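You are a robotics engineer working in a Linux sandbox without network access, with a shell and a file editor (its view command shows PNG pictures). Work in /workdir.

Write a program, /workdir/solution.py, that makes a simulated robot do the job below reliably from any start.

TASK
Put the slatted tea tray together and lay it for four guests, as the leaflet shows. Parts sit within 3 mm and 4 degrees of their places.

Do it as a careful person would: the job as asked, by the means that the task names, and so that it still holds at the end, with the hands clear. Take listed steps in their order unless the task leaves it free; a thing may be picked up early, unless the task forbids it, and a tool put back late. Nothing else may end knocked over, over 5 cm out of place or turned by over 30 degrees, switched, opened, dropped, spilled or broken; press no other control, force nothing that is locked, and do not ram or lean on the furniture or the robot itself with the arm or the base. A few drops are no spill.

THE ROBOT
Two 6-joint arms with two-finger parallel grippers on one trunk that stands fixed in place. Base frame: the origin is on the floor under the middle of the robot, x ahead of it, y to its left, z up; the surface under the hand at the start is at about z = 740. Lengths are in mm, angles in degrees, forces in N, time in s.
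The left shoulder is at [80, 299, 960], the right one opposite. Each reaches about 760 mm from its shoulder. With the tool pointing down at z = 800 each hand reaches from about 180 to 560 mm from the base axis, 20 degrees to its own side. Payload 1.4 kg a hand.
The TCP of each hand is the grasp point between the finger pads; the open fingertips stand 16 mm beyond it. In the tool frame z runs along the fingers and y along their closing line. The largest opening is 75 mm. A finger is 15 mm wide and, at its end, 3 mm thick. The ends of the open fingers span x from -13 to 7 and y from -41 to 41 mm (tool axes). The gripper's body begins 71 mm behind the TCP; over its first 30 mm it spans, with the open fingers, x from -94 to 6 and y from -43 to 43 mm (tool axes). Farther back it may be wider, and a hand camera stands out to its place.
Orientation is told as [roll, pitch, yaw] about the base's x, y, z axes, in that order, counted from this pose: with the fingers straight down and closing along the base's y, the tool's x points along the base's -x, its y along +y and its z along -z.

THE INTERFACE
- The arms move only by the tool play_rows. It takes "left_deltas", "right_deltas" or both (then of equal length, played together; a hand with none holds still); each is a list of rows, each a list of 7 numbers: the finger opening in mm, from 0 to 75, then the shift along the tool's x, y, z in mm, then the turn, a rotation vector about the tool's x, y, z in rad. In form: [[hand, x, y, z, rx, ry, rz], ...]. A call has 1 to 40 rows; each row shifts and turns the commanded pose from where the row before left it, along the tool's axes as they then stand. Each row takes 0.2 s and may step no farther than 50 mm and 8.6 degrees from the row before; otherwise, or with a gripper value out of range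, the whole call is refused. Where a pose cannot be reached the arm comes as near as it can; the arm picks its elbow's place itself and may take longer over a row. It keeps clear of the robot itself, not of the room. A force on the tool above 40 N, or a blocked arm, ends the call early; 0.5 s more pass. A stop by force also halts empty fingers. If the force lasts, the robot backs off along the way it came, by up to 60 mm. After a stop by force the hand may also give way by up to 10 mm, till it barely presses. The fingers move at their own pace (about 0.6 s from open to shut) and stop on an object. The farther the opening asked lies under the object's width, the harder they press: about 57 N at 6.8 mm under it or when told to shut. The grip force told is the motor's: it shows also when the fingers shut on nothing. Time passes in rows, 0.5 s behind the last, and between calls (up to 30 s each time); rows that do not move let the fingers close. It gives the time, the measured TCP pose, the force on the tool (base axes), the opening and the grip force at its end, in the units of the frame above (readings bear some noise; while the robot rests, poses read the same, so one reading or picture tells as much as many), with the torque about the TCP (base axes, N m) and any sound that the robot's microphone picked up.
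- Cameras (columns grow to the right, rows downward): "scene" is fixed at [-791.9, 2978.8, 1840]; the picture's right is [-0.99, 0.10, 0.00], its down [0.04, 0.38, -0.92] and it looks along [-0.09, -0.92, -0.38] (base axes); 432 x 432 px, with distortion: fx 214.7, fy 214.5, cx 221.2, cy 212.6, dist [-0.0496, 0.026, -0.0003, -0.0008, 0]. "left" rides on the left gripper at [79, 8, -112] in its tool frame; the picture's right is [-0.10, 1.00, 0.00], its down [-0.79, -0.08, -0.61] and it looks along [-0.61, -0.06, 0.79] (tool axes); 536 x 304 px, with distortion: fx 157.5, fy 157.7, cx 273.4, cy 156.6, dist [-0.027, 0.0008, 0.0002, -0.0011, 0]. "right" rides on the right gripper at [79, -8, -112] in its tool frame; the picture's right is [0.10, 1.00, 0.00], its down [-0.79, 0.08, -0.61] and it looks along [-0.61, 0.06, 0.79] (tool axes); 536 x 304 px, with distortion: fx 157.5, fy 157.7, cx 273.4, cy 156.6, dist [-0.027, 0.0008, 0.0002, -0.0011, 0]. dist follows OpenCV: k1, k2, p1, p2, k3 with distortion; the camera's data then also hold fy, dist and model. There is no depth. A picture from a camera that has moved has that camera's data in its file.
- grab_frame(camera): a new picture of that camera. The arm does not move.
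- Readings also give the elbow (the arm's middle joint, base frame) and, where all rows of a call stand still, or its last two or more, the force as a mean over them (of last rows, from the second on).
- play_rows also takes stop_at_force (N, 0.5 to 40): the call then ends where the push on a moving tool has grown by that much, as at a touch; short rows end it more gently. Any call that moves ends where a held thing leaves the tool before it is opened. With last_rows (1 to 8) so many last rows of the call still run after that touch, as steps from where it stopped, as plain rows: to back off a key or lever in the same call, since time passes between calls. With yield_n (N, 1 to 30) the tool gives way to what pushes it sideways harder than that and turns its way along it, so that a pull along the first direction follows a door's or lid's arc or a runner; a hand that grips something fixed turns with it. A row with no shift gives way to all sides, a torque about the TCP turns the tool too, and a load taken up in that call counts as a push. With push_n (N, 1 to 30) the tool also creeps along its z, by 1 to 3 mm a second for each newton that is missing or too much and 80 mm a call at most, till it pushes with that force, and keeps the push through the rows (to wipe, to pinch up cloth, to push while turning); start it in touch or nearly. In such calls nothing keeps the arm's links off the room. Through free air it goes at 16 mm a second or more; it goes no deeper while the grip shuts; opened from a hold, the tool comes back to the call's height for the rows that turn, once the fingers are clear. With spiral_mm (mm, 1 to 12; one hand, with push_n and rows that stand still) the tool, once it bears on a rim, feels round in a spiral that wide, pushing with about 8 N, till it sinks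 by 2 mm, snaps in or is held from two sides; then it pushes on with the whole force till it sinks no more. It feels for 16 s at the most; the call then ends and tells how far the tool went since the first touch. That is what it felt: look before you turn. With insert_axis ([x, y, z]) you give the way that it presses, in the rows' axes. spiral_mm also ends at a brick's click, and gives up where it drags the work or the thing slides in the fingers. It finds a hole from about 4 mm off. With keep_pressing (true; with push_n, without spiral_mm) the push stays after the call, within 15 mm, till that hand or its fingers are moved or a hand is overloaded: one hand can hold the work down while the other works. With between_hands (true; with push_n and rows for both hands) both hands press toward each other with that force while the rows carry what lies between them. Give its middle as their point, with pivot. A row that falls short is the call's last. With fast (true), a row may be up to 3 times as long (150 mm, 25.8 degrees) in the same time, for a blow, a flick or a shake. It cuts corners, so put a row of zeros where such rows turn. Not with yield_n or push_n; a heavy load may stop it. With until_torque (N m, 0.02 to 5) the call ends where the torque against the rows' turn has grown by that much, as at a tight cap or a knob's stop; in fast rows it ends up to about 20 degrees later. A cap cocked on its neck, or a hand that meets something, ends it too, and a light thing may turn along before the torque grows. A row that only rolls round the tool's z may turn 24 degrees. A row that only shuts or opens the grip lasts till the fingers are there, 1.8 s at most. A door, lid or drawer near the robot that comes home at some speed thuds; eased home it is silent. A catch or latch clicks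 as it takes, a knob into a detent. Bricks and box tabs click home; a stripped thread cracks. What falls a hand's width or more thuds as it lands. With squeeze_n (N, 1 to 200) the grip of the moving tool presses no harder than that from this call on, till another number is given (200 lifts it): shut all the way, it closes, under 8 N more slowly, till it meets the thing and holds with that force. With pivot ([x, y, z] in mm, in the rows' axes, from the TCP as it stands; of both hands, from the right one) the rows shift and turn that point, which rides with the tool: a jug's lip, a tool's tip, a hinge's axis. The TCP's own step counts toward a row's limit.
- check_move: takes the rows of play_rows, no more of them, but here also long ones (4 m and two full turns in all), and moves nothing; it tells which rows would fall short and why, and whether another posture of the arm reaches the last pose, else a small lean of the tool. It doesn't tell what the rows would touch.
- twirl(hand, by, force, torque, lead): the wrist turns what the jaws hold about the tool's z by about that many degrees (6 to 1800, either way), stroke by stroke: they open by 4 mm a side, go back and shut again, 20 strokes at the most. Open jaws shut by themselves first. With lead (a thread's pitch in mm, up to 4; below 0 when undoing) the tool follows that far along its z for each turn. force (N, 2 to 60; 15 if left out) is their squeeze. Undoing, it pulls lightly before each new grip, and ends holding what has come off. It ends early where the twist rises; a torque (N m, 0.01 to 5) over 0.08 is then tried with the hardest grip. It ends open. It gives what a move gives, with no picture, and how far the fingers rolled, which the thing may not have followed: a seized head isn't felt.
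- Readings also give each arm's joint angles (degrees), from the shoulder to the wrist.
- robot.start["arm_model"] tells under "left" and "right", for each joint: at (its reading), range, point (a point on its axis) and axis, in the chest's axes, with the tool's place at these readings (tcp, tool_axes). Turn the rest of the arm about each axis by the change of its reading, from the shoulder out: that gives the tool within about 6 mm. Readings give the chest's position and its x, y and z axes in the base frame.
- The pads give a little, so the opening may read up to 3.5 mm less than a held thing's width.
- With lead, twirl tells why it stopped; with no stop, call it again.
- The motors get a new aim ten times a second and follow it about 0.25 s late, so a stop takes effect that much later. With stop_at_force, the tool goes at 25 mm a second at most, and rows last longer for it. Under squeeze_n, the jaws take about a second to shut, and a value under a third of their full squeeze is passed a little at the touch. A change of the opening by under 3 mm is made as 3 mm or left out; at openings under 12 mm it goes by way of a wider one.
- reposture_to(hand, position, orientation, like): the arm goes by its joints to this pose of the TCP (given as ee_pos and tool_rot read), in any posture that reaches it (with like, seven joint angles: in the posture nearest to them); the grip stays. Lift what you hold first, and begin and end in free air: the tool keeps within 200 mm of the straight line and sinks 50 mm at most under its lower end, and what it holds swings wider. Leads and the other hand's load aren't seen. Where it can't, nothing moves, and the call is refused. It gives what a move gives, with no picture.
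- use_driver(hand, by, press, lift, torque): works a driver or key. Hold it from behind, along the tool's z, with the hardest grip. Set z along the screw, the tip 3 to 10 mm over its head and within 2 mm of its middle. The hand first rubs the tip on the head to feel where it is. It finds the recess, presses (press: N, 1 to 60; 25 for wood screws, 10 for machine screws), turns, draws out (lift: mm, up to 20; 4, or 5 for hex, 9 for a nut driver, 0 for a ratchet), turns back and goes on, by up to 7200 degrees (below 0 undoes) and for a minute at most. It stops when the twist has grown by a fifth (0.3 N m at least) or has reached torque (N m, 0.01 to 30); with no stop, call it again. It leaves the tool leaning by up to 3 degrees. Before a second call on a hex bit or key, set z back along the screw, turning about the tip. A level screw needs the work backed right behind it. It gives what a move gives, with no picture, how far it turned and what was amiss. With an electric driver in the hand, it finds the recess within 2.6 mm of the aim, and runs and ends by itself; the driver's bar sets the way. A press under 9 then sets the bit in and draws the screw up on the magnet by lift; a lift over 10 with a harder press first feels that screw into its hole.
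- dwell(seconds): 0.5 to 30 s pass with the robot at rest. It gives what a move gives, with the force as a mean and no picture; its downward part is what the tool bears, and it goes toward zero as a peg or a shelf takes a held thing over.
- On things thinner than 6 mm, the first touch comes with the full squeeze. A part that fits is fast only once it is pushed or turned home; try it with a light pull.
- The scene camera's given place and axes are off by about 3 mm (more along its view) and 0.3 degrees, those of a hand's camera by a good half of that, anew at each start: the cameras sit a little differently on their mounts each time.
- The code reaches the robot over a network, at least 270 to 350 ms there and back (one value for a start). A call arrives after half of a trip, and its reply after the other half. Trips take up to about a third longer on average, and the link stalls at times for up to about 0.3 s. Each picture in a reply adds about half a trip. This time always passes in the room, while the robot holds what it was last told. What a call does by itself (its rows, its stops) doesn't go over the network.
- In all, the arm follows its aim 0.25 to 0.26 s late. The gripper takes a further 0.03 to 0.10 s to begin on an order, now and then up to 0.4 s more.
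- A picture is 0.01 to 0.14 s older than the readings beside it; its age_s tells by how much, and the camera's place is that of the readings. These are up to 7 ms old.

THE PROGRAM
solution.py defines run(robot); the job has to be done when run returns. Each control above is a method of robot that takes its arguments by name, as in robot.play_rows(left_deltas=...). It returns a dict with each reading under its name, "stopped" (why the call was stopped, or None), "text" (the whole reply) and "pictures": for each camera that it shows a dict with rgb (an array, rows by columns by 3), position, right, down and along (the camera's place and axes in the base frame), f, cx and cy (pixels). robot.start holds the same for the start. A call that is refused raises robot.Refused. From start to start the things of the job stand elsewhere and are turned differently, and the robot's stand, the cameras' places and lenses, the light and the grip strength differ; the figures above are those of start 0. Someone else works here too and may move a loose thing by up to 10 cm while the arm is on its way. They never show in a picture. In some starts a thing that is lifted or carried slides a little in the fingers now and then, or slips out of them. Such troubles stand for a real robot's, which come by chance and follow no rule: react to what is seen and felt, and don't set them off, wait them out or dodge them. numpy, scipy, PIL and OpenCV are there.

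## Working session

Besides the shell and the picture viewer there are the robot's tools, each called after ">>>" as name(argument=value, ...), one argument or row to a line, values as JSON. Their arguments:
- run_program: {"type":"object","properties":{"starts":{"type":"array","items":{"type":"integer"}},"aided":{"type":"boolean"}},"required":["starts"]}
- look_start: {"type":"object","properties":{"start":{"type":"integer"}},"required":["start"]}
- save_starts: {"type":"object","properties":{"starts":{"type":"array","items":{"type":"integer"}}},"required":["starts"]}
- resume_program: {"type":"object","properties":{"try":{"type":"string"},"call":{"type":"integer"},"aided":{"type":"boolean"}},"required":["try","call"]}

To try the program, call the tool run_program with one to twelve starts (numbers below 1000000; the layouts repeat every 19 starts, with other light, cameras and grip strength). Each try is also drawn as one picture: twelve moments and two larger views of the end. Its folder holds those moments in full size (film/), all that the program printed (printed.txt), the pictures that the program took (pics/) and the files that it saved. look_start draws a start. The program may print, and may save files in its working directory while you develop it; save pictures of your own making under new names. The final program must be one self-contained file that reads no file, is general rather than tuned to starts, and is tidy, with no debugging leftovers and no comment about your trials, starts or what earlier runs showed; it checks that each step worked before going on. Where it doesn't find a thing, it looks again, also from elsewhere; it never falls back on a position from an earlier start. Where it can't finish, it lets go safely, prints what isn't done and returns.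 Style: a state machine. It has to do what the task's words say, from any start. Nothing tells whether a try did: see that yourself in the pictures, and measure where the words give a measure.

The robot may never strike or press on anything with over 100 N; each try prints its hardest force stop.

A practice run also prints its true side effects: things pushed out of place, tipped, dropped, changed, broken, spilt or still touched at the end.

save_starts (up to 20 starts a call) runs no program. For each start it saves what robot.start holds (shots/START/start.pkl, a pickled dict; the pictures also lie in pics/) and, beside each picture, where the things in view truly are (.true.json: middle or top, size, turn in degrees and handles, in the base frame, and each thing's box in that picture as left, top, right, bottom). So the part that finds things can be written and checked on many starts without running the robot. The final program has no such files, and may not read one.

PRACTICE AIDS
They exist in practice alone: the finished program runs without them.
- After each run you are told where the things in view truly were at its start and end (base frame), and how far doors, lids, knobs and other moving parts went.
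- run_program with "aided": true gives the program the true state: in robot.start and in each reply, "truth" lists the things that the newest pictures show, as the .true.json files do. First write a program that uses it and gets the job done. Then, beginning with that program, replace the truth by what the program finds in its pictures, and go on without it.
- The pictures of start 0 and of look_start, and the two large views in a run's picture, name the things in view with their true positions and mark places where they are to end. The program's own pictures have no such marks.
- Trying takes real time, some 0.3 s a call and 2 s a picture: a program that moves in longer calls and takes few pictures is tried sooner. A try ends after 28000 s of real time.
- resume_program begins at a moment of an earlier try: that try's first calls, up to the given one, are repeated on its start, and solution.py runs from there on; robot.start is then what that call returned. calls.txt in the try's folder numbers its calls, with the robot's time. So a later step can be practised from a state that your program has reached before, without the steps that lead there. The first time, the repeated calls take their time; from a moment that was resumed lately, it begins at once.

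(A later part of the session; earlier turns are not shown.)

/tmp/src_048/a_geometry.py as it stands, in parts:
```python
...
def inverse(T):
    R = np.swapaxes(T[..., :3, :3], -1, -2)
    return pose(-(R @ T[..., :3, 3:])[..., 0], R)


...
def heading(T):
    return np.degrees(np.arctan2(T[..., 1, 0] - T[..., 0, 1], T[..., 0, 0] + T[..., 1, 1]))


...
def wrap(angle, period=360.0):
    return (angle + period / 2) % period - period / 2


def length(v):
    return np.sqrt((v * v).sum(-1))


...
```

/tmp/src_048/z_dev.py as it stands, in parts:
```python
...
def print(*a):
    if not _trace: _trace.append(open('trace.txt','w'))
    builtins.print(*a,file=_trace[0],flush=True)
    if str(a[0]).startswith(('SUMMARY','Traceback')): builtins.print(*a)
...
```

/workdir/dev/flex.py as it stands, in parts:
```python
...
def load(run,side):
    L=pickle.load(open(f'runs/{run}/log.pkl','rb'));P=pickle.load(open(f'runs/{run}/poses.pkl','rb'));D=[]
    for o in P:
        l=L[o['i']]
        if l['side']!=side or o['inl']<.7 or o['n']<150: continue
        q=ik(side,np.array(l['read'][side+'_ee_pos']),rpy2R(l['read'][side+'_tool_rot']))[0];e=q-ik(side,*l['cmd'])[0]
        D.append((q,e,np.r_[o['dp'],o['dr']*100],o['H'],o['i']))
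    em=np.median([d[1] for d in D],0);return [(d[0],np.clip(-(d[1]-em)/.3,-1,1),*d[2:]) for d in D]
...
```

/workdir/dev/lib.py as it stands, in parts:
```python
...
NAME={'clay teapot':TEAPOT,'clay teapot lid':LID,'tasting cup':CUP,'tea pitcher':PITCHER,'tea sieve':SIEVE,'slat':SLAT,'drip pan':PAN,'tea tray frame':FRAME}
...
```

```bash
cd /workdir/dev && cat > yaw.py <<'E'
import sys,os
from runlib import *
np.set_printoptions(precision=2,suppress=True,linewidth=200)
rows={}
for name in sorted(os.listdir('/workdir/runs')):
    if not name.startswith(tuple(sys.argv[1:])) or not os.path.exists(f'/workdir/runs/{name}/log.pkl'): continue
    L=pickle.load(open(f'/workdir/runs/{name}/log.pkl','rb'))['looks']
    if not any(l['state']=='inspect' for l in L): continue
    for sh,goal in ((PITCHER,180),(TEAPOT,0)):
        seq=[]
        for i,l in enumerate(L):
            F=[t for t in l['truth'] or [] if t['name']=='tea tray frame'];T=[t for t in l['truth'] or [] if NAME.get(t['name']) is sh];P=[p for p in l['parts'] if p[0]==sh.name]
            if not(F and T and P): continue
            Fe=l['parts'][0][1];yaw=F[0]['yaw']+(180 if abs(wrap(F[0]['yaw']-heading(Fe)))>90 else 0)
            tool=(l['cam']@inverse(l['mount']))[:3,3]
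            seq.append((l['state'],length(tool[:2]-P[0][1][:2,3])<45,wrap(heading(inverse(Fe)@P[0][1])-goal),wrap(T[0]['yaw']-yaw-goal),l['n']))
        k=[i for i in range(len(seq)-2) if seq[i][0]=='set_down' and seq[i][1] and seq[i+1][0]=='check' and T and L and abs(seq[i][3])<10]
        k=[i for i in k if any(l['n']==seq[i][4] and abs(l['width']-57)<2.5 for l in L)]
        if not k: continue
        i=k[-1];j=i+1
        while j+1<len(seq) and seq[j+1][0]=='check': j+=1
        rows.setdefault(sh.name,[]).append((name,seq[i][2],seq[i][3],seq[j][2],seq[j][3],seq[-1][2],seq[-1][3]))
for k,r in rows.items():
    a=np.array([x[1:] for x in r],float);print(k,len(a),'est/true at release, check, end: mean',a.mean(0),'sd',a.std(0),'err sd',(a[:,::2]-a[:,1::2]).std(0),np.bincount(np.abs(a[:,-1]).round().astype(int)))
    for x in r:
        if abs(x[-1])>1.6: print('  ',x[0],np.array(x[1:]))
E
python3 yaw.py 03 04; sed -n 304,316p ../src/e_world.py
```

```text
pitcher 103 est/true at release, check, end: mean [0.16 0.06 0.15 0.09 0.03 0.09] sd [0.92 1.02 0.92 1.02 1.06 1.02] err sd [0.59 0.58 0.72] [40 50 12  1]
   030_start113 [1.59 2.   1.61 2.   0.99 2.  ]
   030_start116 [1.35 2.   1.35 2.   1.1  2.  ]
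   030_start159 [1.6 2.  1.6 2.  1.5 2. ]
   031_start185 [1.94 2.   1.95 2.   1.95 2.  ]
   032_start159 [-1.6  -2.   -1.63 -2.   -1.74 -2.  ]
   033_start208 [2.29 2.   2.29 2.   0.32 2.  ]
   041_start204 [-1.99 -2.   -1.99 -2.   -2.09 -2.  ]
   043_start233 [2.03 2.   2.   2.   2.54 2.  ]
   044_start238 [1.74 2.   1.72 2.   1.68 2.  ]
   045_start249 [2.02 2.   2.   2.   2.03 2.  ]
   046_start250 [-1.67 -2.   -1.58 -2.   -2.2  -2.  ]
   048_start257 [2.04 2.   1.98 2.   1.88 2.  ]
   048_start288 [-2.2  -3.   -2.2  -3.   -2.67 -3.  ]
teapot 104 est/true at release, check, end: mean [ 0.02 -0.03 -0.1  -0.03  0.08  0.17] sd [0.18 0.53 0.49 0.56 0.7  0.71] err sd [0.46 0.36 0.4 ] [77 19  7  1]
   030_start159 [ 0.07  0.   -0.56  0.    1.43  2.  ]
   030_start165 [0.83 2.   1.99 2.   1.92 2.  ]
   030_start167 [0.44 2.   1.12 2.   1.3  2.  ]
   032_start195 [-0.08  1.    0.66  2.    1.36  2.  ]
   041_start228 [0.02 0.   0.36 0.   1.33 2.  ]
   045_start248 [ 0.29  0.   -0.11  0.    2.49  3.  ]
   048_start421 [-0.19  0.    0.27  0.    1.96  2.  ]
   049_start266 [0.05 1.   0.21 1.   1.31 2.  ]

    def check_heading(self, hand, picture, part):
        """From close by, make sure of which way a lip or a spout points."""
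        if part.shape.period == 360 and part.in_view and part.shape.opens_to(part.sighting.eye):
            turns = flat(0, 0, 0, np.arange(0, 360, 15))
            options = inverse(hand.pose) @ part.pose @ turns
            tries, scores = self.compare(hand, picture, part, options, (0.7, 0.7, 0.7, 0.7, 0.7, 6))
            best = scores.argmax() if scores.max() > scores[0] + 0.06 else 0
            turned = heading(inverse(part.pose) @ hand.camera @ tries[best].fitted)
            if scores[best] > 1.02 and abs(turned) > 4:
                part.local = part.local @ flat(0, 0, 0, turned)
                self.forget(part, [5], 10)
                self.absorb(hand, [(part, tries[best])])
```

```bash
cd /workdir; ls; wc -l src/*.py solution.py; cmp solution.py dev/final_050.py && echo same; grep -n "def line_up" -A75 src/*.py | cut -d- -f2- | head -130
```

```text
build.py
dev
list_truth.py
mont.py
pics
runs
shots
show.py
showlog.py
solution.py
src
start0
v
   100 src/a_geometry.py
   346 src/b_shapes.py
   242 src/c_vision.py
   237 src/d_arm.py
   550 src/e_world.py
   367 src/f_planner.py
   474 src/g_job.py
    75 src/z_dev.py
  2318 solution.py
  4709 total
same
src/g_job.py:398:    def line_up(self, target, play, tries):
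399-        """Move to a pose that the pictures keep correcting; each correction is made on a short way down from above,
400-        since the joints stick in very small steps. Returns whether the part stayed in its place."""
401-        hand, first, held_up = self.hand, target(), 0
402-        for attempt in range(tries):
403-            if attempt:
404-                hand.shift(raised(target(), 8), 40, learn=False)
405-            hand.shift(target(), 25 if attempt else 40)
406-            self.world.look(hand)
407-            held_up += hand.held_up
408-            if held_up > 1 or self.part.lost or length(target()[:3, 3] - first[:3, 3]) > 12:
409-                return False
410-            off = target() @ inverse(hand.pose)
411-            points = apply(self.part.pose, sole(self.part.shape)) if self.part.parent is hand else hand.pose[None, :3, 3]
412-            miss = apply(off, points) - points
413-            if length(miss[:, :2]).max() < play and abs(miss[:, 2].mean()) < 2:
414-                break
415-        return True
416-
417-    def feel_in(self):
418-        """Slide a part that has caught on an edge round its place, bearing lightly on it, so that it drops in."""
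419-        hand, angle = self.hand, np.radians(np.arange(0, 720, 45))
420-        radius = 3.5 * np.sin(angle / 4) ** 0.5
421-        way = [flat(r * np.cos(a), r * np.sin(a), -5) @ self.place_pose() for r, a in zip(radius, angle)]
422-        hand.follow(hand.joints_near(np.array(way + [raised(self.place_pose(), -3)])), 10, learn=False)
423-        self.world.blur(self.part, (0.7, 0.3, 0.7, 0.5, 2, 0.5))
424-        self.world.blur(self.stop.base, (1, 1, 0, 0, 0, 0.5))
425-        self.world.look(hand)
426-
427-    def lay_down(self):
428-        """Lower the held part, as it is, onto whatever is under it, and let it go."""
429-        hand, part = self.hand, self.part
430-        gap = -Planner(self.world, part).depths(apply(part.pose, part.shape.surface), 0)[0]
431-        hand.shift(raised(hand.pose, -gap - 1), 25, learn=False)
432-        self.world.drop(part)
433-        hand.fingers(self.grips.release)
434-        hand.rise(self.grips.entry + 20, 30)
435-
436-    def use(self, hand):
437-        """Make room for one arm by parking the other."""
438-        for other in self.hands:
439-            if other is not hand:
440-                self.park(other)
441-        self.hand = hand
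442-        self.parked.discard(hand)
443-
444-    def park(self, hand):
445-        if hand not in self.parked:
446-            self.hand, hand.opening = hand, WIDE_OPEN
447-            hand.follow(Planner(self.world).route(hand, flat(205, 510 * hand.sign, 1000, 55 * hand.sign) @ pose(R=DOWN)), 200)
448-            self.parked.add(hand)
449-
450-    def view(self, point, height, spin=0.0, hands=None, fallen=None):
451-        """Look at a point with the nearest hand that can."""
452-        planner = Planner(self.world)
453-        for hand in hands or sorted(self.hands, key=lambda hand: length(point - hand.shoulder)):
454-            tool = planner.viewpoint(hand, point, height, spin)
455-            if tool is not None:
456-                self.use(hand)
457-                hand.opening = WIDE_OPEN
458-                hand.follow(planner.route(hand, tool), 200)
459-                return self.world.look(hand, fallen=fallen)
460-
461-    def circle(self, part, start):
462-        """Pictures from all round the place where a lost part is thought to be."""
463-        middle, fallen = part.middle, None if part is self.world.frame else part.shape
464-        views = [self.view(middle + turn(2, start + 72 * i) @ (75, 0, 0), 230, 20 * i - 40, fallen=fallen) for i in range(5)]
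465-        return list(filter(None, views))
466-
467-    def sweep(self, hand, radius, bearings):
468-        """Pictures along an arc round a shoulder."""
469-        points = turn(2, hand.sign * np.array(bearings)) @ (radius, 0, TABLE - hand.shoulder[2]) + hand.shoulder
470-        return list(filter(None, [self.view(point, 330, hands=[hand]) for point in points if self.world.among_kit(point)]))
471-
472-
473-def run(robot):
```

```bash
cd /workdir; grep -n "def set_down" -A85 src/*.py | sed 's/^src\/[a-z_]*.py[-:]//' | head -120; grep -n "def is_met_by" -B30 -A25 src/*.py | sed 's/^src\/[a-z_]*.py[-:]//'
```

```text
253:    def set_down(self):
254-        """Line the part up just over its place and lower it, until it is seen to sit there."""
255-        hand, part, stop = self.hand, self.part, self.stop
256-        hold = hand, self.grips.kind[self.grip]
257-        stop.tries, stop.hold, stop.trim = stop.tries + 1, hold, stop.trim * (hold == stop.hold)
258-        if part.shape is PAN:
259-            self.line_up(lambda: raised(self.place_pose(), FRAME.height - FRAME.floor + 3), 3.0, 3)
260-        for attempt in range(5):
261-            steady = self.line_up(lambda: raised(self.place_pose(), stop.entry), stop.play, 6)
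262-            self.check_hold()
263-            if hand.held_up:
264-                hand.rise(30, 30)
265-                break
266-            if not steady:
267-                raise Trouble(f"the {part.shape.name} or its place has shifted")
268-            hand.shift(raised(self.place_pose(), -3.5), 14, learn=False)
269-            self.world.look(hand)
270-            if stop.entry > 10 and stop.misses(part)[1] > stop.gap:
271-                self.feel_in()
272-            aside, above, turned, _ = stop.misses(part)
273-            if above < stop.gap and aside < stop.within + 0.15 * attempt and turned < 1.5 + stop.play:
274-                return self.let_go
275-            if attempt == 4 and aside < 4 and above < 12:
276-                return self.let_go
277-            hand.rise(stop.entry + 6, 30)
278-            self.world.look(hand)
279-        stop.failed.append(hold)
280-        return self.put_aside
281-
282-    def let_go(self):
283-        hand, part, stop = self.hand, self.part, self.stop
284-        sits = stop.misses(part)[1] < stop.gap and not hand.held_up
285-        self.released = part.pose - stop.pose
286-        if stop.under:
287-            self.world.blur(stop.base, (0.8, 0.8, 0, 0, 0, 0.4))
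288-        self.world.attach(part, stop.base)
289-        doubt = 1.4 if part.shape is CUP else 0.8
290-        self.world.blur(part, (doubt, doubt, 1.5, 1.5, 1.5, 1) if sits else LOOSE)
291-        if stop.entry < 10 or sits and part.shape is not SLAT:
292-            self.world.seat(part, stop.place[2, 3] if stop.base else TABLE)
293-        hand.fingers(self.grips.release)
294-        hand.rise(self.grips.entry + 8, 30)
295-        return self.check
296-
297-    def check(self):
298-        """Look at the part that was let go from two heights and, if that leaves a doubt, from the sides. That a slat has
299-        an end up on the rim shows only from the side."""
300-        hand, part, stop = self.hand, self.part, self.stop
301-        hand.opening = WIDE_OPEN
302-        for height in (10, 35):
303-            hand.rise(height)
304-            self.world.check_heading(hand, self.world.look(hand), part)
305-        if part.shape is SLAT and stop.base:
306-            self.world.blur(part, (0, 0, 3, 2.5, 0, 0))
307-            self.view((stop.pose @ flat(-75 * np.sign(stop.place[0, 3]), -40, 0))[:3, 3], 180, hands=[hand])
308-        for spin in (40, -40):
309-            if not part.in_view or stop.base and not stop.is_met_by(part):
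310-                self.view(stop.pose[:3, 3], 190, spin)
311-        change = (self.released - (part.pose - stop.pose))[:3, 3]
312-        if part.shape is not SLAT and length(change) < 5:
313-            stop.trim = 0.8 * change[:2]
314-        return self.choose
315-
316-    def inspect(self):
317-        """Look the finished tray over, and go back to whatever has shifted."""
318-        for x in (-50, 50):
319-            self.view(apply(self.world.frame.pose, np.array([[x, 0, FRAME.height]]))[0], 220)
320-        for goal in self.goals:
321-            goal.done = goal.shape in (PAN, SLAT) or goal.is_met_by(goal.part, 1.0)
322-        return self.finish if all(goal.done for goal in self.goals) else self.choose
323-
324-    def finish(self):
325-        for hand in self.hands:
326-            self.park(hand)
327-
328-    def recover(self):
329-        """After trouble: carry on with a part that is still held, or else open the hand, back off and look again."""
330-        hand, part = self.hand, self.part
331-        carried = part and part.parent is hand
332-        if carried and self.holds():
333-            self.world.blur(part, LOOSE / 2)
334-            hand.back_off(20)
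335-            return self.carry
336-        if carried:
337-            self.world.drop(part)
338-            self.searches = 0
8-    """A place that the leaflet gives for a part, in the axes of what it sits on. From `entry` above it the way down is
9-    narrow, and `play` is how closely the part has to be lined up there. Once let go it may be `within` of the place.
10-    A part that sits on a vessel belongs both on that vessel's axis and on the axis that the vessel should have had.
11-    In the `hold` that was last tried, the part looked to be `trim` off from where it proved to be when it was let go."""
12-
13-    def __init__(self, name, shape, base, place, entry, play, within=2.3, under=None):
14-        self.name, self.shape, self.base, self.place, self.under = name, shape, base, place, under
15-        self.entry, self.play, self.within = entry, play, within
16-        self.gap = 2.5 if shape is SLAT and base else 4.5
17-        self.part, self.tries, self.done = None, 0, False
18-        self.hold, self.trim, self.failed = None, np.zeros(2), []
19-
20-    @property
21-    def amends(self):
22-        """The shift from the one axis halfway to the other, as far as the vessel's mouth allows."""
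23-        return np.clip((self.under.pose - self.base.pose)[:2, 3] / 2, -0.9, 0.9) if self.under else np.zeros(2)
24-
25-    @property
26-    def pose(self):
27-        return self.place if self.base is None else flat(*self.amends, 0) @ self.base.pose @ self.place
28-
29-    def aim(self, part):
30-        return flat(*self.trim * isinstance(part.parent, Hand), 0) @ self.pose
31-
32-    def misses(self, part):
33-        """How far a part is off sideways, in height, in turn and in lean."""
34-        off = inverse(self.aim(part)) @ part.pose
35-        aside = max(length(off[:2, 3] + side * self.amends @ self.pose[:2, :2]) for side in (-1, 1))
36-        return aside, off[2, 3], abs(wrap(heading(off), self.shape.period)) if self.shape.period else 0.0, lean(off)
37-
38:    def is_met_by(self, part, allowance=0.0):
39-        if part.lost:
40-            return False
41-        aside, above, turned, leaning = self.misses(part)
42-        within = min(2.5, self.within + 0.25 * self.tries + allowance)
43-        return aside < within and turned < within + 0.7 and abs(above) < 3 and leaning < 4
44-
45-
46-def on_table(shape, spot):
47-    return Goal("table", shape, None, spot, 8, 3.0)
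48-
49-
50-def leaflet_steps(world):
51-    frame, top = world.frame, FRAME.height
52-    (teapot,), (pitcher,) = world.of(TEAPOT), world.of(PITCHER)
53-    vessels = [Goal("pitcher", PITCHER, frame, flat(60, 35, top, 180), 7, 0.8, 1.15),
54-               Goal("teapot", TEAPOT, frame, flat(-60, 35, top), 7, 0.8, 1.15)]
55-    return [Goal("drip pan", PAN, frame, flat(0, 0, FRAME.floor), 19, 1.2, 1.6),
56-            *[Goal(f"slat {i + 1}", SLAT, frame, flat(40 * i - 100, 0, FRAME.ledge_top), 16, 0.7) for i in range(6)],
57-            *vessels,
58-            Goal("sieve", SIEVE, pitcher, flat(0, 0, PITCHER.height - SIEVE.plug), 18, 0.9, 1.8, vessels[0]),
59-            Goal("lid", LID, teapot, flat(0, 0, TEAPOT.height - LID.plug), 13, 0.8, 1.8, vessels[1]),
60-            *[Goal(f"cup {i + 1}", CUP, frame, flat(62 * i - 93, -47, top), 7, 1.0, 1.3) for i in range(4)]]
61-
62-
63-class Job:
```

```bash
cd /workdir; cat src/d_arm.py; sed -n 63,252p src/g_job.py; sed -n 338,398p src/g_job.py
```

```text
# -------------------------------------------------------------------------------------------------------------- arms

UPPER_ARM, FOREARM, WRIST, ELBOW_BEND = 264.0, 252.24, 74.2, 13.72
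TOOL, DOWN = np.array([44.0, 0.0, 166.1]), np.diag([-1.0, 1.0, -1.0])
LOWEST, HIGHEST = np.array([-148, -88, 2, -88, 2, -118.0]), np.array([173, 118, 175, 88, 178, 118.0])
WIDE_OPEN, STRAIGHTEST = 75.0, 37.0
FRICTION = np.array([0.25, 0.75, 0.4, 0.35, 0.35, 0.4])

# Spread of an arm's errors: joint offsets, sag, slack in the gears, the tool's offset, and what wanders with the posture.
ARM_ERRORS = np.r_[[1.2] * 6, [0.4] * 3, [0.15] * 6, [5] * 3, [3] * 3, [1.5] * 3, [0.4] * 3]
OFFSET, WANDER = slice(15, 21), slice(21, 27)


class Trouble(Exception):
    """A step did not go as planned."""


def from_reading(position, angles):
    return pose(position, Rotation.from_euler("xyz", angles, degrees=True).as_matrix() @ DOWN)


def within_limits(q):
    return np.clip(q, LOWEST + 2, HIGHEST - 2)


class Hand:
    """One arm. Its pose is where the tool truly is, as far as the pictures have told."""

    def __init__(self, robot, side):
        self.robot, self.side, self.sign = robot, side, 1 if side == "left" else -1
        self.shoulder = np.array([60.0, 300.0 * self.sign, 960.0])
        self.gripper, self.wood = Gripper(self.sign), WOOD
        self.errors, self.slack, self.travelled = np.zeros(len(ARM_ERRORS)), np.zeros(6), 0.0
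        self.bias, self.friction, self.held_up = np.zeros(6), FRICTION.copy(), False
        self.read(robot.start)
        self.aim, self.command, self.opening = self.forward(self.q), self.q, WIDE_OPEN
        shot = robot.start["pictures"][side]
        axes = Rotation.from_matrix(np.c_[shot["right"], shot["down"], shot["along"]]).as_matrix()
        self.mount = inverse(self.forward(self.q)) @ pose(shot["position"], axes)
        self.mount_doubt = np.diag([2.0, 2.0, 2.0, 0.1, 0.1, 0.1]) ** 2

    # ---- kinematics

    def forward(self, q):
        q, s = np.moveaxis(np.asarray(q, float), -1, 0), self.sign
        a, b = np.radians(q[1]), np.radians(q[1] + q[2] - ELBOW_BEND)
        swing = turn(2, -s * q[0])
        pitch = swing @ turn(1, q[1] + q[2] + q[3] - 180)
        R = pitch @ turn(0, s * (q[4] - 90)) @ turn(2, s * q[5]) @ DOWN
        out, up = 20 + UPPER_ARM * np.sin(a) + FOREARM * np.sin(b), UPPER_ARM * np.cos(a) + FOREARM * np.cos(b)
        wrist = self.shoulder + swing[..., 0] * out[..., None] + UP * up[..., None] - WRIST * pitch[..., 2]
        return pose(wrist + R @ TOOL, R)

    def backward(self, T):
        """Joint angles for a pose, or for the nearest one if it is too far, and their margin to the arm's limits."""
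        s, R = self.sign, T[..., :3, :3]
        W = T[..., :3, 3] - R @ TOOL - self.shoulder
        swing = np.degrees(np.arctan2(W[..., 1], W[..., 0]))
        M = turn(2, -swing) @ R @ DOWN
        pitch, roll = np.arctan2(M[..., 0, 2], M[..., 2, 2]), -np.arcsin(np.clip(M[..., 1, 2], -1, 1))
        out, up = length(W[..., :2]) + WRIST * np.sin(pitch) - 20, W[..., 2] + WRIST * np.cos(pitch)
        span = np.hypot(out, up)
        bend = np.arccos(np.clip((span ** 2 - UPPER_ARM ** 2 - FOREARM ** 2) / (2 * UPPER_ARM * FOREARM), -1, 0.985))
        lift = np.arctan2(out, up) - np.arctan2(FOREARM * np.sin(bend), UPPER_ARM + FOREARM * np.cos(bend))
        lift, bend, pitch, roll, spin = np.degrees([lift, bend, pitch, roll, np.arctan2(M[..., 1, 0], M[..., 1, 1])])
        q = np.stack([-s * swing, lift, bend + ELBOW_BEND, pitch + 180 - lift - bend - ELBOW_BEND, 90 + s * roll, s * spin], -1)
        limits = np.minimum(q - LOWEST, HIGHEST - q).min(-1)
        return q, np.minimum(np.minimum(UPPER_ARM + FOREARM - span, limits), (length(W[..., :2]) - 90) / 3)

    def joint_errors(self, q):
        """How the true joint angles differ from the read ones, per unit of each error."""
        hand = -0.4 * np.sin(np.radians(q[..., 1] + q[..., 2] + q[..., 3] - 180))
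        elbow = hand + np.sin(np.radians(q[..., 1] + q[..., 2] - ELBOW_BEND))
        load = np.stack([elbow + 1.5 * np.sin(np.radians(q[..., 1])) - 1.5, elbow - 1, hand], -1)
        table = np.zeros(q.shape + (15,))
        table[..., :6], table[..., 9:] = np.eye(6), np.diag(self.slack)
        table[..., [1, 2, 3], [6, 7, 8]] = load
        return table

    def offset(self):
        return nudge(self.errors[OFFSET] + self.errors[WANDER])

    def pose_at(self, q):
        return self.forward(q + self.joint_errors(q) @ self.errors[:15]) @ self.offset()

    def joints_for(self, T):
        """The readings at which the tool truly has this pose, and the margin to the arm's limits."""
        true, margin = self.backward(T @ inverse(self.offset()))
        q = true - self.joint_errors(true) @ self.errors[:15]
        q = true - self.joint_errors(q) @ self.errors[:15]
        return q, np.minimum(margin, self.backward(self.forward(q))[1])

    def joints_near(self, T):
        """Readings for a pose. A straight elbow reads false forces, so the tool rather leans outward about its tip."""
        at, tilt = T[..., :3, 3], np.zeros(T.shape[:-2])
        outward = turn(2, np.degrees(np.arctan2(at[..., 1] - self.shoulder[1], at[..., 0] - self.shoulder[0])))

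        def leaning(angle):
            return self.joints_for(pose(at, outward @ turn(1, -angle) @ outward.swapaxes(-1, -2) @ T[..., :3, :3]))[0]

        for step in 16 / 2 ** np.arange(9) if leaning(tilt)[..., 2].min() < STRAIGHTEST else ():
            q = leaning(tilt + step)
            tilt = tilt + step * ((q[..., 2] < STRAIGHTEST) & (q[..., 3] > LOWEST[3] + 3))
        return within_limits(leaning(tilt))

    @property
    def pose(self):
        return self.pose_at(self.q)

    @property
    def camera(self):
        return self.pose @ self.mount

    def sensitivity(self):
        """How the tool moves, in its own axes, per unit of each error."""
        here = self.pose
        joints = np.array([difference(here, T) for T in self.pose_at(self.q + 0.01 * np.eye(6))]).T * 100
        return np.hstack([joints @ self.joint_errors(self.q), np.eye(6), np.eye(6)])

    # ---- motion

    def read(self, reply):
        self.q = self.backward(from_reading(reply[self.side + "_ee_pos"], reply[self.side + "_tool_rot"]))[0]
        self.width = reply[self.side + "_grip_width"]

    def passed(self, waypoints):
        """Follow the slack in the gears along the joint angles that the arm went through."""
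        for step in np.diff(waypoints, axis=0):
            self.slack = np.clip(self.slack + step / 0.15, -1, 1)
            self.travelled += length(step)

    def anchor(self, q):
        """Make the commanded pose known again by sending the arm, joint by joint, to these readings."""
        q, before = within_limits(q), self.q
        T = self.forward(q)
        position, angles = T[:3, 3].round(1), Rotation.from_matrix(T[:3, :3] @ DOWN).as_euler("xyz", degrees=True).round(1)
        try:
            reply = self.robot.reposture_to(hand=self.side, position=position.tolist(), orientation=angles.tolist(),
                                            like=np.insert(q, 2, 0).tolist())
            self.read(reply)
            arrived = not reply["stopped"] and np.abs(self.q - q).max() < 4
        except self.robot.Refused:
            arrived = False
        self.aim, self.command = (from_reading(position, angles), q) if arrived else (self.forward(self.q), self.q)
        self.passed([before, self.q])

    def rows(self, commands):
        """Rows that lead through joint commands, rounded as the robot rounds them."""
        for T in self.forward(commands):
            step = difference(self.aim, T)
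            for left in range(int(max(length(step[:3]) / 45, length(step[3:]) / 8)) + 1, 0, -1):
                step = difference(self.aim, T) / left
                shift, twist = step[:3].round(1), np.radians(step[3:]).round(3)
                self.aim = self.aim @ nudge(np.r_[shift, np.degrees(twist)])
                yield [float(self.opening), *shift.tolist(), *twist.tolist()]

    def play(self, commands, **options):
        """Play joint commands; a stop loses the commanded pose."""
        rows = list(self.rows(commands))
        self.command = commands[-1]
        for first in range(0, len(rows), 40):
            try:
                reply = self.robot.play_rows(**{self.side + "_deltas": rows[first:first + 40]}, **options)
                self.read(reply)
                stopped = reply["stopped"] or "out of reach" in reply["text"] and "a pose was out of reach"
            except self.robot.Refused as refusal:
                stopped = refusal
            lag, lever = (length(self.aim[:3, 3] - point) for point in (self.forward(self.q)[:3, 3], self.shoulder))
            if not stopped and first + 40 >= len(rows) and lag > 20 + 0.04 * lever:
                stopped = "it rests far from its aim"
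            if stopped:
                self.anchor(self.q)
                raise Trouble(f"the {self.side} arm was stopped: {stopped}")

    def follow(self, waypoints, speed=150.0, learn=True):
        """Go through joint readings, leading each joint by what it lags behind in its direction of travel. A nearly
        straight elbow has to move slowly, or the forearm swings past its aim."""
        way = np.vstack([self.q, within_limits(waypoints)])
        poses = self.forward(way)
        steps = np.array([difference(a, b) for a, b in zip(poses, poses[1:])])
        elbow = np.abs(np.diff(90 / (np.maximum(way[:, 2] - ELBOW_BEND, 5) + 3)))
        spans = np.maximum.reduce([length(steps[:, :3]) / speed, length(steps[:, 3:]) / min(speed / 4, 30), elbow])
        time = np.r_[0, np.cumsum(spans + 1e-6)]
        ticks = np.linspace(0, time[-1], int(time[-1] / 0.2) + 2)
        way = np.stack([np.interp(ticks, time, joint) for joint in way.T], -1)
        commands, direction, mark, lag = [], np.zeros(6), way[0], self.q - self.command
        for q in way[1:]:
            moving = np.abs(q - mark) > 0.05
            direction, mark = np.where(moving, np.sign(q - mark), direction), np.where(moving, q, mark)
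            lag = np.where(direction == 0, lag, self.bias - direction * self.friction)
            commands.append(q - lag)
        self.play(commands + commands[-1:])
        self.passed([*way[:-1], self.q])
        self.held_up = self.forward(self.q)[2, 3] - poses[-1, 2, 3] > 8 and poses[-1, 2, 3] < poses[:, 2, 3].max()
        if learn and not self.held_up:
            surprise = (self.q - way[-1]) * (direction != 0) / max(1, np.abs(self.q - way[-1]).max())
            self.bias = (self.bias + np.where(np.abs(way - way[0]).max(0) > 5, 0.5, 0.4) * surprise).clip(-1.5, 1.5)
            self.friction = (self.friction - 0.2 * surprise * direction).clip(0.4 * FRICTION, 1.8 * FRICTION)

    def shift(self, T, speed=50.0, learn=True):
        """Move the tool straight to a pose near by."""
        here = self.pose
        step = difference(here, T)
        self.follow(self.joints_near(here @ nudge(np.outer((0.25, 0.5, 0.75, 1), step))), speed, learn)

    def rise(self, height, speed=70.0):
        self.shift(raised(self.pose, height), speed)

    def back_off(self, height):
        """Rise after trouble, and make sure of the commanded pose. A stretched arm is drawn in by its joints."""
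        if self.q[2] > 45:
            self.rise(height, 40)
            self.anchor(self.command)
        else:
            inward = unit((self.shoulder - self.pose[:3, 3]) * (1, 1, 0))
            self.anchor(self.joints_near(pose(height * (UP + 0.15 * inward)) @ self.pose))

    def fingers(self, opening, **options):
        self.opening = opening
        self.play([self.command] * 3, **options)

    def picture(self, shot=None):
        """Take a picture; while the fingers are wide open, their outline tells where the camera sits."""
        picture = Picture(shot or self.robot.grab_frame(camera=self.side)["pictures"][self.side], self.wood)
        self.wood = picture.wood
        if self.width > WIDE_OPEN - 0.7 and self.mount_doubt[0, 0] > 0.015:
            guess = inverse(self.mount)
            sighting, = align(picture, [(self.gripper, guess)], self.mount_doubt + np.diag([1, 1, 1, 0, 0, 0]))
            if sighting.agreement > 0.6:
                doubt = np.linalg.inv(sighting.information) + np.diag([0.2, 0.2, 0.2, 0.1, 0.1, 0.1]) ** 2
                gain = self.mount_doubt @ np.linalg.inv(self.mount_doubt + doubt)
                self.mount = inverse(guess @ nudge(gain @ difference(guess, sighting.fitted)))
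                self.mount_doubt -= gain @ self.mount_doubt
        picture.mask(self.gripper, self.width, self.mount)
        return picture

class Job:
    """The state machine: each state is a method that returns the next one."""

    def __init__(self, robot):
        self.robot, self.hands = robot, [Hand(robot, "left"), Hand(robot, "right")]
        self.world = World(self.hands)
        self.goals = leaflet_steps(self.world)
        self.hand, self.parked = self.hands[0], set()
        self.goal = self.stop = self.part = self.blocked = self.grips = self.grip = self.turn = self.released = None
        self.banned, self.searches = [], 0

    def run(self):
        state, patience = self.survey, PATIENCE
        while state and patience > -10:
            patience -= 1
            try:
                state = state() if patience else self.give_up
            except (Trouble, np.linalg.LinAlgError) as trouble:
                print(f"{state.__name__}: {trouble}")
                state = self.recover if patience > 0 and state not in (self.give_up, self.finish) else self.give_up
                patience = patience if state == self.recover else min(patience, 0)
        undone = [goal.name for goal in self.goals if not goal.done]
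        print("Not done: " + ", ".join(undone) if undone else "The tray is laid.")

    # ---- states

    def survey(self):
        for hand in self.hands:
            hand.anchor(hand.q)
            self.world.look(hand, self.robot.start["pictures"][hand.side])
        for hand in self.hands:
            self.sweep(hand, 480, (-40, -5, 30, 65))
        for spin in (-70, 70) if not self.world.frame.lost else ():
            self.view(self.world.frame.pose[:3, 3], 270, spin)
        return self.choose

    def choose(self):
        """Take the first step that is not done, or no longer, and the part for it that is easiest to get."""
        if self.blocked and not self.blocked.lost:
            return self.make_way
        for goal in self.goals:
            if goal.done and goal.shape not in (PAN, SLAT) and goal.part.in_view:
                goal.done = goal.is_met_by(goal.part, 1.0)
        goal = next((goal for goal in self.goals if not goal.done), None)
        if goal is None:
            return self.inspect
        if goal is not self.goal:
            self.goal, self.banned, self.searches = goal, [], 0
        taken = [other.part for other in self.goals if other.done]
        parts = [part for part in self.world.of(goal.shape) if part not in taken and not part.lost]
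        if goal.base.lost or not parts:
            return self.search
        for other, part in product(self.goals, parts):
            if other.shape is goal.shape and not other.done and other.is_met_by(part):
                self.settle(other, part)
                return self.choose
        if goal.tries > 7:
            return self.give_up
        target = goal.pose
        plans = {part: Planner(self.world, part).plan(target, self.banned, goal.failed) for part in parts}
        part = min(plans, key=lambda part: plans[part].cost - 1000 * part.astray - 40 * (part is self.part))
        load = self.world.load_on(part)
        return self.begin(load, self.plan_aside(load)) if load else self.begin(part, plans[part], target)

    def make_way(self):
        """Move onto the table, one by one, what keeps the hands from a part, and then the part itself."""
        world, part = self.world, self.blocked
        others = [other for other in world.known() if other not in (part, world.frame) and not other.lost
                  and (other.parent is None or other.parent is world.frame and other.shape not in (PAN, SLAT))]
        others.sort(key=lambda other: length(other.middle - part.middle))
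        count = next((n for n in range(len(others) + 1) if self.plan_aside(part, others[:n]).cost < np.inf), 0)
        part = [part, *others][count]
        part = world.load_on(part) or part
        return self.begin(part, self.plan_aside(part))

    def confirm(self):
        """Look from a safe height at a part that has been seen only once, before the hand comes down near it."""
        self.part.hits += 1
        self.view(self.part.middle, 250)
        return self.choose

    def search(self):
        """Look for what is missing: from all sides where it was last, as it may have fallen over, then all over the table."""
        self.searches += 1
        if self.searches > 8:
            return self.give_up
        wanted = [part.shape for part in (self.goal, self.goal.base, self.part) if part]
        lost = [part for part in self.world.parts if part.lost and part.shape in wanted]
        for part, attempt in product(lost, range(2)):
            if part.lost and part.local is not None:
                pictures = self.circle(part, 36 * attempt + 13 * self.searches)
                self.world.locate(part, self.hand, pictures)
        for hand in self.hands:
            if not lost or any(part.lost for part in lost):
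                pictures = self.sweep(hand, (620, 260, 430)[self.searches % 3], np.arange(-70, 95, 32) + 5 * self.searches)
                for part in lost:
                    self.world.locate(part, hand, pictures)
        return self.choose

    def reach(self):
        """Bring the open hand over the part and make sure that the part is still there."""
        hand, part, grips = self.hand, self.part, self.grips
        planner, planned = Planner(self.world, part), part.pose
        hand.opening = planner.pick_opening(grips)
        expected = planner.pick_costs(hand, grips, part.resting, hand.opening)[self.grip]
        self.banned.append((hand, grips, self.grip))
        hand.follow(Planner(self.world).route(hand, raised(self.start_pose(), 40)))
        for _ in range(2):
            self.world.check_heading(hand, self.world.look(hand), part)
            if part.in_view or part.lost or part.fallen:
                break
            hand.rise(25)
        else:
            part.misses += 1
        if part.lost or differ(part.shape, planned, part.pose, 15, 12):
            self.banned.pop()
            return self.choose
        costs = Planner(self.world, part).pick_costs(hand, grips, part.resting, hand.opening)
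        if costs[self.grip] == np.inf or costs[self.grip] > expected + 30 and len(self.banned) < 3:
            return self.choose
        return self.grasp

    def grasp(self):
        hand, part, grips, world = self.hand, self.part, self.grips, self.world
        if not self.line_up(self.start_pose, 2.0, 4):
            raise Trouble(f"the {part.shape.name} is not where it was")
        self.line_up(self.grasp_pose, 1.5, 4)
        hand.fingers(0, squeeze_n=grips.squeeze)
        if not self.holds():
            raise Trouble(f"the fingers closed to {hand.width} mm on the {part.shape.name}")
        self.banned = []
        for goal in self.goals:
            goal.done &= goal.part is not part
        world.attach(part, hand)
        part.misses, part.cramped = 0, False
        self.blocked = None if part is self.blocked else self.blocked
        world.blur(part, (1, 1.5, 0.7, 1, 1, 1.5))
        give = difference(grips.approach[self.grip], grips.held[self.grip])
        options = [inverse(nudge(give * share)) @ part.local for share in (1, 0.66, 0.33, 0)]
        hand.rise(max(35, self.goal.entry + 15), 40)
        if length(give) > 1:
            part.local = options[0]
            world.find_in_hand(hand, hand.picture(), part, options)
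            world.blur(part, LOOSE / 2)
        return self.carry

    def carry(self):
        """Bring the part over its next stop, unless it has come to sit so in the fingers that it cannot go there."""
        hand, part, stop = self.hand, self.part, self.stop
        self.world.look(hand)
        self.check_hold()
        if stop is None or stop.base and (stop.base.lost or lean(part.local @ self.grips.held[self.grip]) > 15):
            return self.put_aside
        planner, held = Planner(self.world, part), part.local
        self.turn = planner.turn_for(hand, stop.pose, self.grips.release)
        if self.turn is None:
            return self.put_aside
        hand.follow(planner.route(hand, raised(self.place_pose(), stop.entry + (32 if part.shape is PAN else 18))), 110)
        self.world.blur(part, (1, 0.2, 1, 0.3, 1.5, 0.3))
        self.world.look(hand)
        self.check_hold()
        if stop.base and stop.base.lost or differ(part.shape, held, part.local, 12, 10):
            return self.carry
        return self.set_down if stop.base else self.set_aside

    def put_aside(self):
        """Find a spot on the table for a held part that cannot go to its place as it is held."""
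        spot = Planner(self.world, self.part).spot_for(self.hand, self.grips.release)
        if spot is None:
            self.lay_down()
            return self.search
        self.stop = on_table(self.part.shape, spot)
        return self.carry

    def set_aside(self):
        """Lower the part onto the table; one that has to be let go leaning tips upright by itself."""
        hand = self.hand
        self.line_up(lambda: raised(self.place_pose(), self.stop.entry), self.stop.play, 3)
        self.check_hold()
        if not hand.held_up:
            hand.shift(raised(self.place_pose(), -3.5), 14, learn=False)
            self.world.look(hand)
        if lean(self.stop.pose) < 3:
            return self.let_go
        self.world.drop(self.part)
        hand.fingers(self.grips.release)
        hand.shift(raised(hand.pose @ flat(0, 0, -25), 5), 20, learn=False)
        hand.rise(50)
        return self.search

            self.searches = 0
        if hand.opening < WIDE_OPEN:
            hand.fingers(hand.opening or self.grips.opening)
        hand.back_off(np.clip(TABLE + 200 - hand.pose[2, 3], 0, 70))
        hand.opening = WIDE_OPEN
        if carried:
            return self.search
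        self.world.look(hand)
        if part and part.local is not None and part.astray and not part.in_view:
            part.misses += 1
        return self.choose

    def give_up(self):
        """Set down what is held, open the hand and move clear."""
        if self.part and self.part.parent is self.hand:
            self.lay_down()
        return self.finish

    # ---- what the states are made of

    def plan_aside(self, part, without=()):
        """How to move a part to a spot on the table, from which it can be brought over the tray later on."""
        return Planner(self.world, part, without).plan(raised(self.world.frame.pose, 150), self.banned, direct=False)

    def begin(self, part, plan, target=None):
        """The state that a plan starts with. Where there is no plan, look again, cut the margins, and then make way."""
        self.part = part
        if plan.cost == np.inf:
            print(f"no way to take the {part.shape.name} to its place")
            self.blocked = part if part.cramped else self.blocked
            part.misses, part.cramped = 1, True
            return self.search
        if part.hits < 2:
            return self.confirm
        _, hand, self.grips, self.grip, spot = plan
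        self.stop = None if spot is None else self.goal if spot is target else on_table(part.shape, spot)
        self.use(hand)
        return self.reach

    def grasp_pose(self):
        return self.part.resting @ self.grips.approach[self.grip]

    def start_pose(self):
        return self.grips.start(self.grasp_pose(), lean(self.part.pose))

    def place_pose(self):
        return self.stop.aim(self.part) @ self.turn @ inverse(self.part.local)

    def holds(self):
        return -6 < self.hand.width - self.grips.width < (12 if self.grips.least_cost else 3.5) and self.hand.width > 2

    def check_hold(self):
        if not self.holds():
            raise Trouble(f"the {self.part.shape.name} has left the fingers")

    def settle(self, goal, part):
        goal.part, goal.done, part.covered = part, True, part.shape is PAN
        self.world.attach(part, goal.base)
        self.world.seat(part, goal.place[2, 3])

    def line_up(self, target, play, tries):
```

```bash
cd /workdir; cat src/z_dev.py; cat dev/yaw.py; ls runs | tail -30
```

```text
# ---- dev hooks
import pickle, time as _time, traceback, builtins
_trace=[]
def print(*a):
    if not _trace: _trace.append(open('trace.txt','w'))
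    builtins.print(*a,file=_trace[0],flush=True)
    if str(a[0]).startswith(('SUMMARY','Traceback')): builtins.print(*a)
np.set_printoptions(linewidth=220, suppress=True, precision=1)
_NAME={'clay teapot':TEAPOT,'clay teapot lid':LID,'tasting cup':CUP,'tea pitcher':PITCHER,'tea sieve':SIEVE,'slat':SLAT,'drip pan':PAN,'tea tray frame':FRAME}
import resource
def _mem(): return resource.getrusage(0).ru_maxrss//1024
class _Rec:
    def __init__(s,robot): s.r=robot;s.Refused=robot.Refused;s.start=robot.start;s.log=[];s.n=0;s.truth=robot.start.get('truth');s.t=0
    def __getattr__(s,name):
        def call(**k):
            try: o=getattr(s.r,name)(**k)
            except s.Refused as e: s.log.append((name,k,str(e)));print('   REFUSED',name,e);raise
            s.n+=1;s.t=o.get('time',s.t)
            if name=='grab_frame': s.truth=o.get('truth')
            s.log.append((name,k,{a:({c:{x:y for x,y in p.items() if x!='rgb'} for c,p in b.items()} if a=='pictures' else b) for a,b in o.items()}))
            extra=[l for l in o['text'].split('\n') if not l.startswith(('time','left_','right_','chest')) and 'joints allow' not in l and 'stops so far' not in l] if name!='grab_frame' else []
            if extra: print('   TEXT',s.n,extra)
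            return o
        return call
def _truth_of(rec,part,ref=None):
    ts=[t for t in rec.truth or [] if _NAME.get(t['name']) is part.shape]
    if not ts or part.local is None: return None
    t=min(ts,key=lambda t:length(np.array(t['centre'][:2])-part.pose[:2,3]))
    return t if length(np.array(t['centre'][:2])-part.pose[:2,3])<35 else None
def _rel(rec,job):
    p,st=job.part,job.stop
    if p is None or p.local is None: return ''
    s=''
    if st is not None and (st.base is None or st.base.local is not None) and length((off:=inverse(st.pose)@p.pose)[:2,3])<30:
        s=f" est {off[:3,3]} yaw {wrap(heading(off),p.shape.period or 1e-9):.1f} lean {lean(off):.1f}"
        t,b=_truth_of(rec,p),st.base and _truth_of(rec,st.base)
        if t and b:
            by=b['yaw']+(180 if st.base.shape is FRAME and abs(wrap(b['yaw']-heading(st.base.pose)))>90 else 0)
            o=inverse(flat(*b['centre'][:2],b['centre'][2]-st.base.shape.height/2,by)@st.place)@flat(*t['centre'][:2],t['centre'][2]-p.shape.height/2,t['yaw'])
            s+=f" TRUE {o[:3,3]} yaw {wrap(heading(o),p.shape.period or 1e-9):.1f} tilt {t.get('tilt')}"
    if job.hand and job.grip is not None and p.parent is not job.hand:
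        if job._state in('reach','grasp'): s+=f" grasp {difference(job.hand.pose,job.grasp_pose())}"
    if p.parent is job.hand: s+=f" inhand {difference(job.grips.held[job.grip],inverse(p.local))}"
    if job._state in('reach','grasp','recover','search','check') and (t:=_truth_of(rec,p)): s+=f" M{p.middle} L{lean(p.pose):.0f} T{t['centre']} {t['yaw']} {t['tilt']}"
    return s
def run(robot):
    if not all(k in robot.start.get('pictures',{}) for k in('left','right')):
        pics={k:(o:=robot.grab_frame(camera=k))['pictures'][k] for k in('left','right')};robot.start={**robot.start,**o,'pictures':pics}
    rec=_Rec(robot);job=Job(rec);job._state='';job._tr=job._n=0;looks=[];look=job.world.look
    def logged(hand,shot=None,fallen=None):
        t0=_time.time();pic=look(hand,shot,fallen);W=job.world;p=job.part
        looks.append(dict(n=0 if shot else rec.n,side=hand.side,state=job._state,cam=hand.camera,mount=hand.mount,width=hand.width,truth=rec.truth,parts=[(q.shape.name,q.pose,q.in_view,q.lost) for q in W.known()]))
        sg=getattr(p,'sighting',None)
        print(f"   {looks[-1]['n']:4d} {hand.side[0]} see {sum(q.in_view for q in W.parts):2d}{'F' if W.frame.in_view else ' '}",'' if p is None else f"{'P%.2f'%sg.agreement if p.in_view else '--'}",[q.shape.name for q in W.known() if q.lost] or '',_rel(rec,job))
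        return pic
    job.world.look=logged
    for name in 'survey choose make_way confirm search reach grasp carry put_aside set_aside set_down let_go check inspect finish recover give_up feel_in'.split():
        def wrapped(f=getattr(job,name),name=name):
            job._state=name;info='';job._n+=1;job._tr+=name=='recover'
            if name=='reach':
                G=job.grips.held[job.grip];info=f"{job.goal.name} {job.hand.side} fam {(GRIPS[job.part.shape]+[None]*5+PINCHES[job.part.shape]).index(job.grips)} at {job.part.pose[:3,3]} lean {lean(job.part.pose):.0f} tilt {180-lean(job.part.pose@G):.0f} to {job.stop and (job.stop.name,job.stop.pose[:2,3])}"
            if name in('carry','check'): info=f'width {job.hand.width}'
            if name not in('choose','let_go'): print(f'{rec.t:6.0f}s {name} {info}')
            m0=_mem();r=f()
            if _mem()>m0+25: print('   MEM',name,m0,'->',_mem())
            return r
        wrapped.__name__=name;setattr(job,name,wrapped)
    if 'DEV' in globals(): DEV(job,rec)
    try: job.run()
    except Exception: print(traceback.format_exc())
    finally:
        pickle.dump(dict(log=rec.log,looks=looks,start={k:v for k,v in robot.start.items() if k!='pictures'},bare=job.world.bare,white=job.world.white),open('log.pkl','wb'))
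        print('SUMMARY',f'troubles {job._tr} states {job._n} mem {_mem()}',[(g.name,g.tries) for g in job.goals if g.tries!=1],'undone',[g.name for g in job.goals if not g.done])
import sys,os
from runlib import *
np.set_printoptions(precision=2,suppress=True,linewidth=200)
rows={}
for name in sorted(os.listdir('/workdir/runs')):
    if not name.startswith(tuple(sys.argv[1:])) or not os.path.exists(f'/workdir/runs/{name}/log.pkl'): continue
    L=pickle.load(open(f'/workdir/runs/{name}/log.pkl','rb'))['looks']
    if not any(l['state']=='inspect' for l in L): continue
    for sh,goal in ((PITCHER,180),(TEAPOT,0)):
        seq=[]
        for i,l in enumerate(L):
            F=[t for t in l['truth'] or [] if t['name']=='tea tray frame'];T=[t for t in l['truth'] or [] if NAME.get(t['name']) is sh];P=[p for p in l['parts'] if p[0]==sh.name]
            if not(F and T and P): continue
            Fe=l['parts'][0][1];yaw=F[0]['yaw']+(180 if abs(wrap(F[0]['yaw']-heading(Fe)))>90 else 0)
            tool=(l['cam']@inverse(l['mount']))[:3,3]
            seq.append((l['state'],length(tool[:2]-P[0][1][:2,3])<45,wrap(heading(inverse(Fe)@P[0][1])-goal),wrap(T[0]['yaw']-yaw-goal),l['n']))
        k=[i for i in range(len(seq)-2) if seq[i][0]=='set_down' and seq[i][1] and seq[i+1][0]=='check' and T and L and abs(seq[i][3])<10]
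        k=[i for i in k if any(l['n']==seq[i][4] and abs(l['width']-57)<2.5 for l in L)]
        if not k: continue
        i=k[-1];j=i+1
        while j+1<len(seq) and seq[j+1][0]=='check': j+=1
        rows.setdefault(sh.name,[]).append((name,seq[i][2],seq[i][3],seq[j][2],seq[j][3],seq[-1][2],seq[-1][3]))
for k,r in rows.items():
    a=np.array([x[1:] for x in r],float);print(k,len(a),'est/true at release, check, end: mean',a.mean(0),'sd',a.std(0),'err sd',(a[:,::2]-a[:,1::2]).std(0),np.bincount(np.abs(a[:,-1]).round().astype(int)))
    for x in r:
        if abs(x[-1])>1.6: print('  ',x[0],np.array(x[1:]))
048_start269
048_start288
048_start345
048_start383
048_start402
048_start421
049_start263
049_start264
049_start265
049_start266
049_start267
049_start268
049_start270
049_start271
049_start402
049_start440
049_start459
049_start478
050_start500
050_start501
050_start502
050_start503
050_start504
050_start505
050_start506
050_start507
050_start508
050_start509
050_start510
050_start511
```

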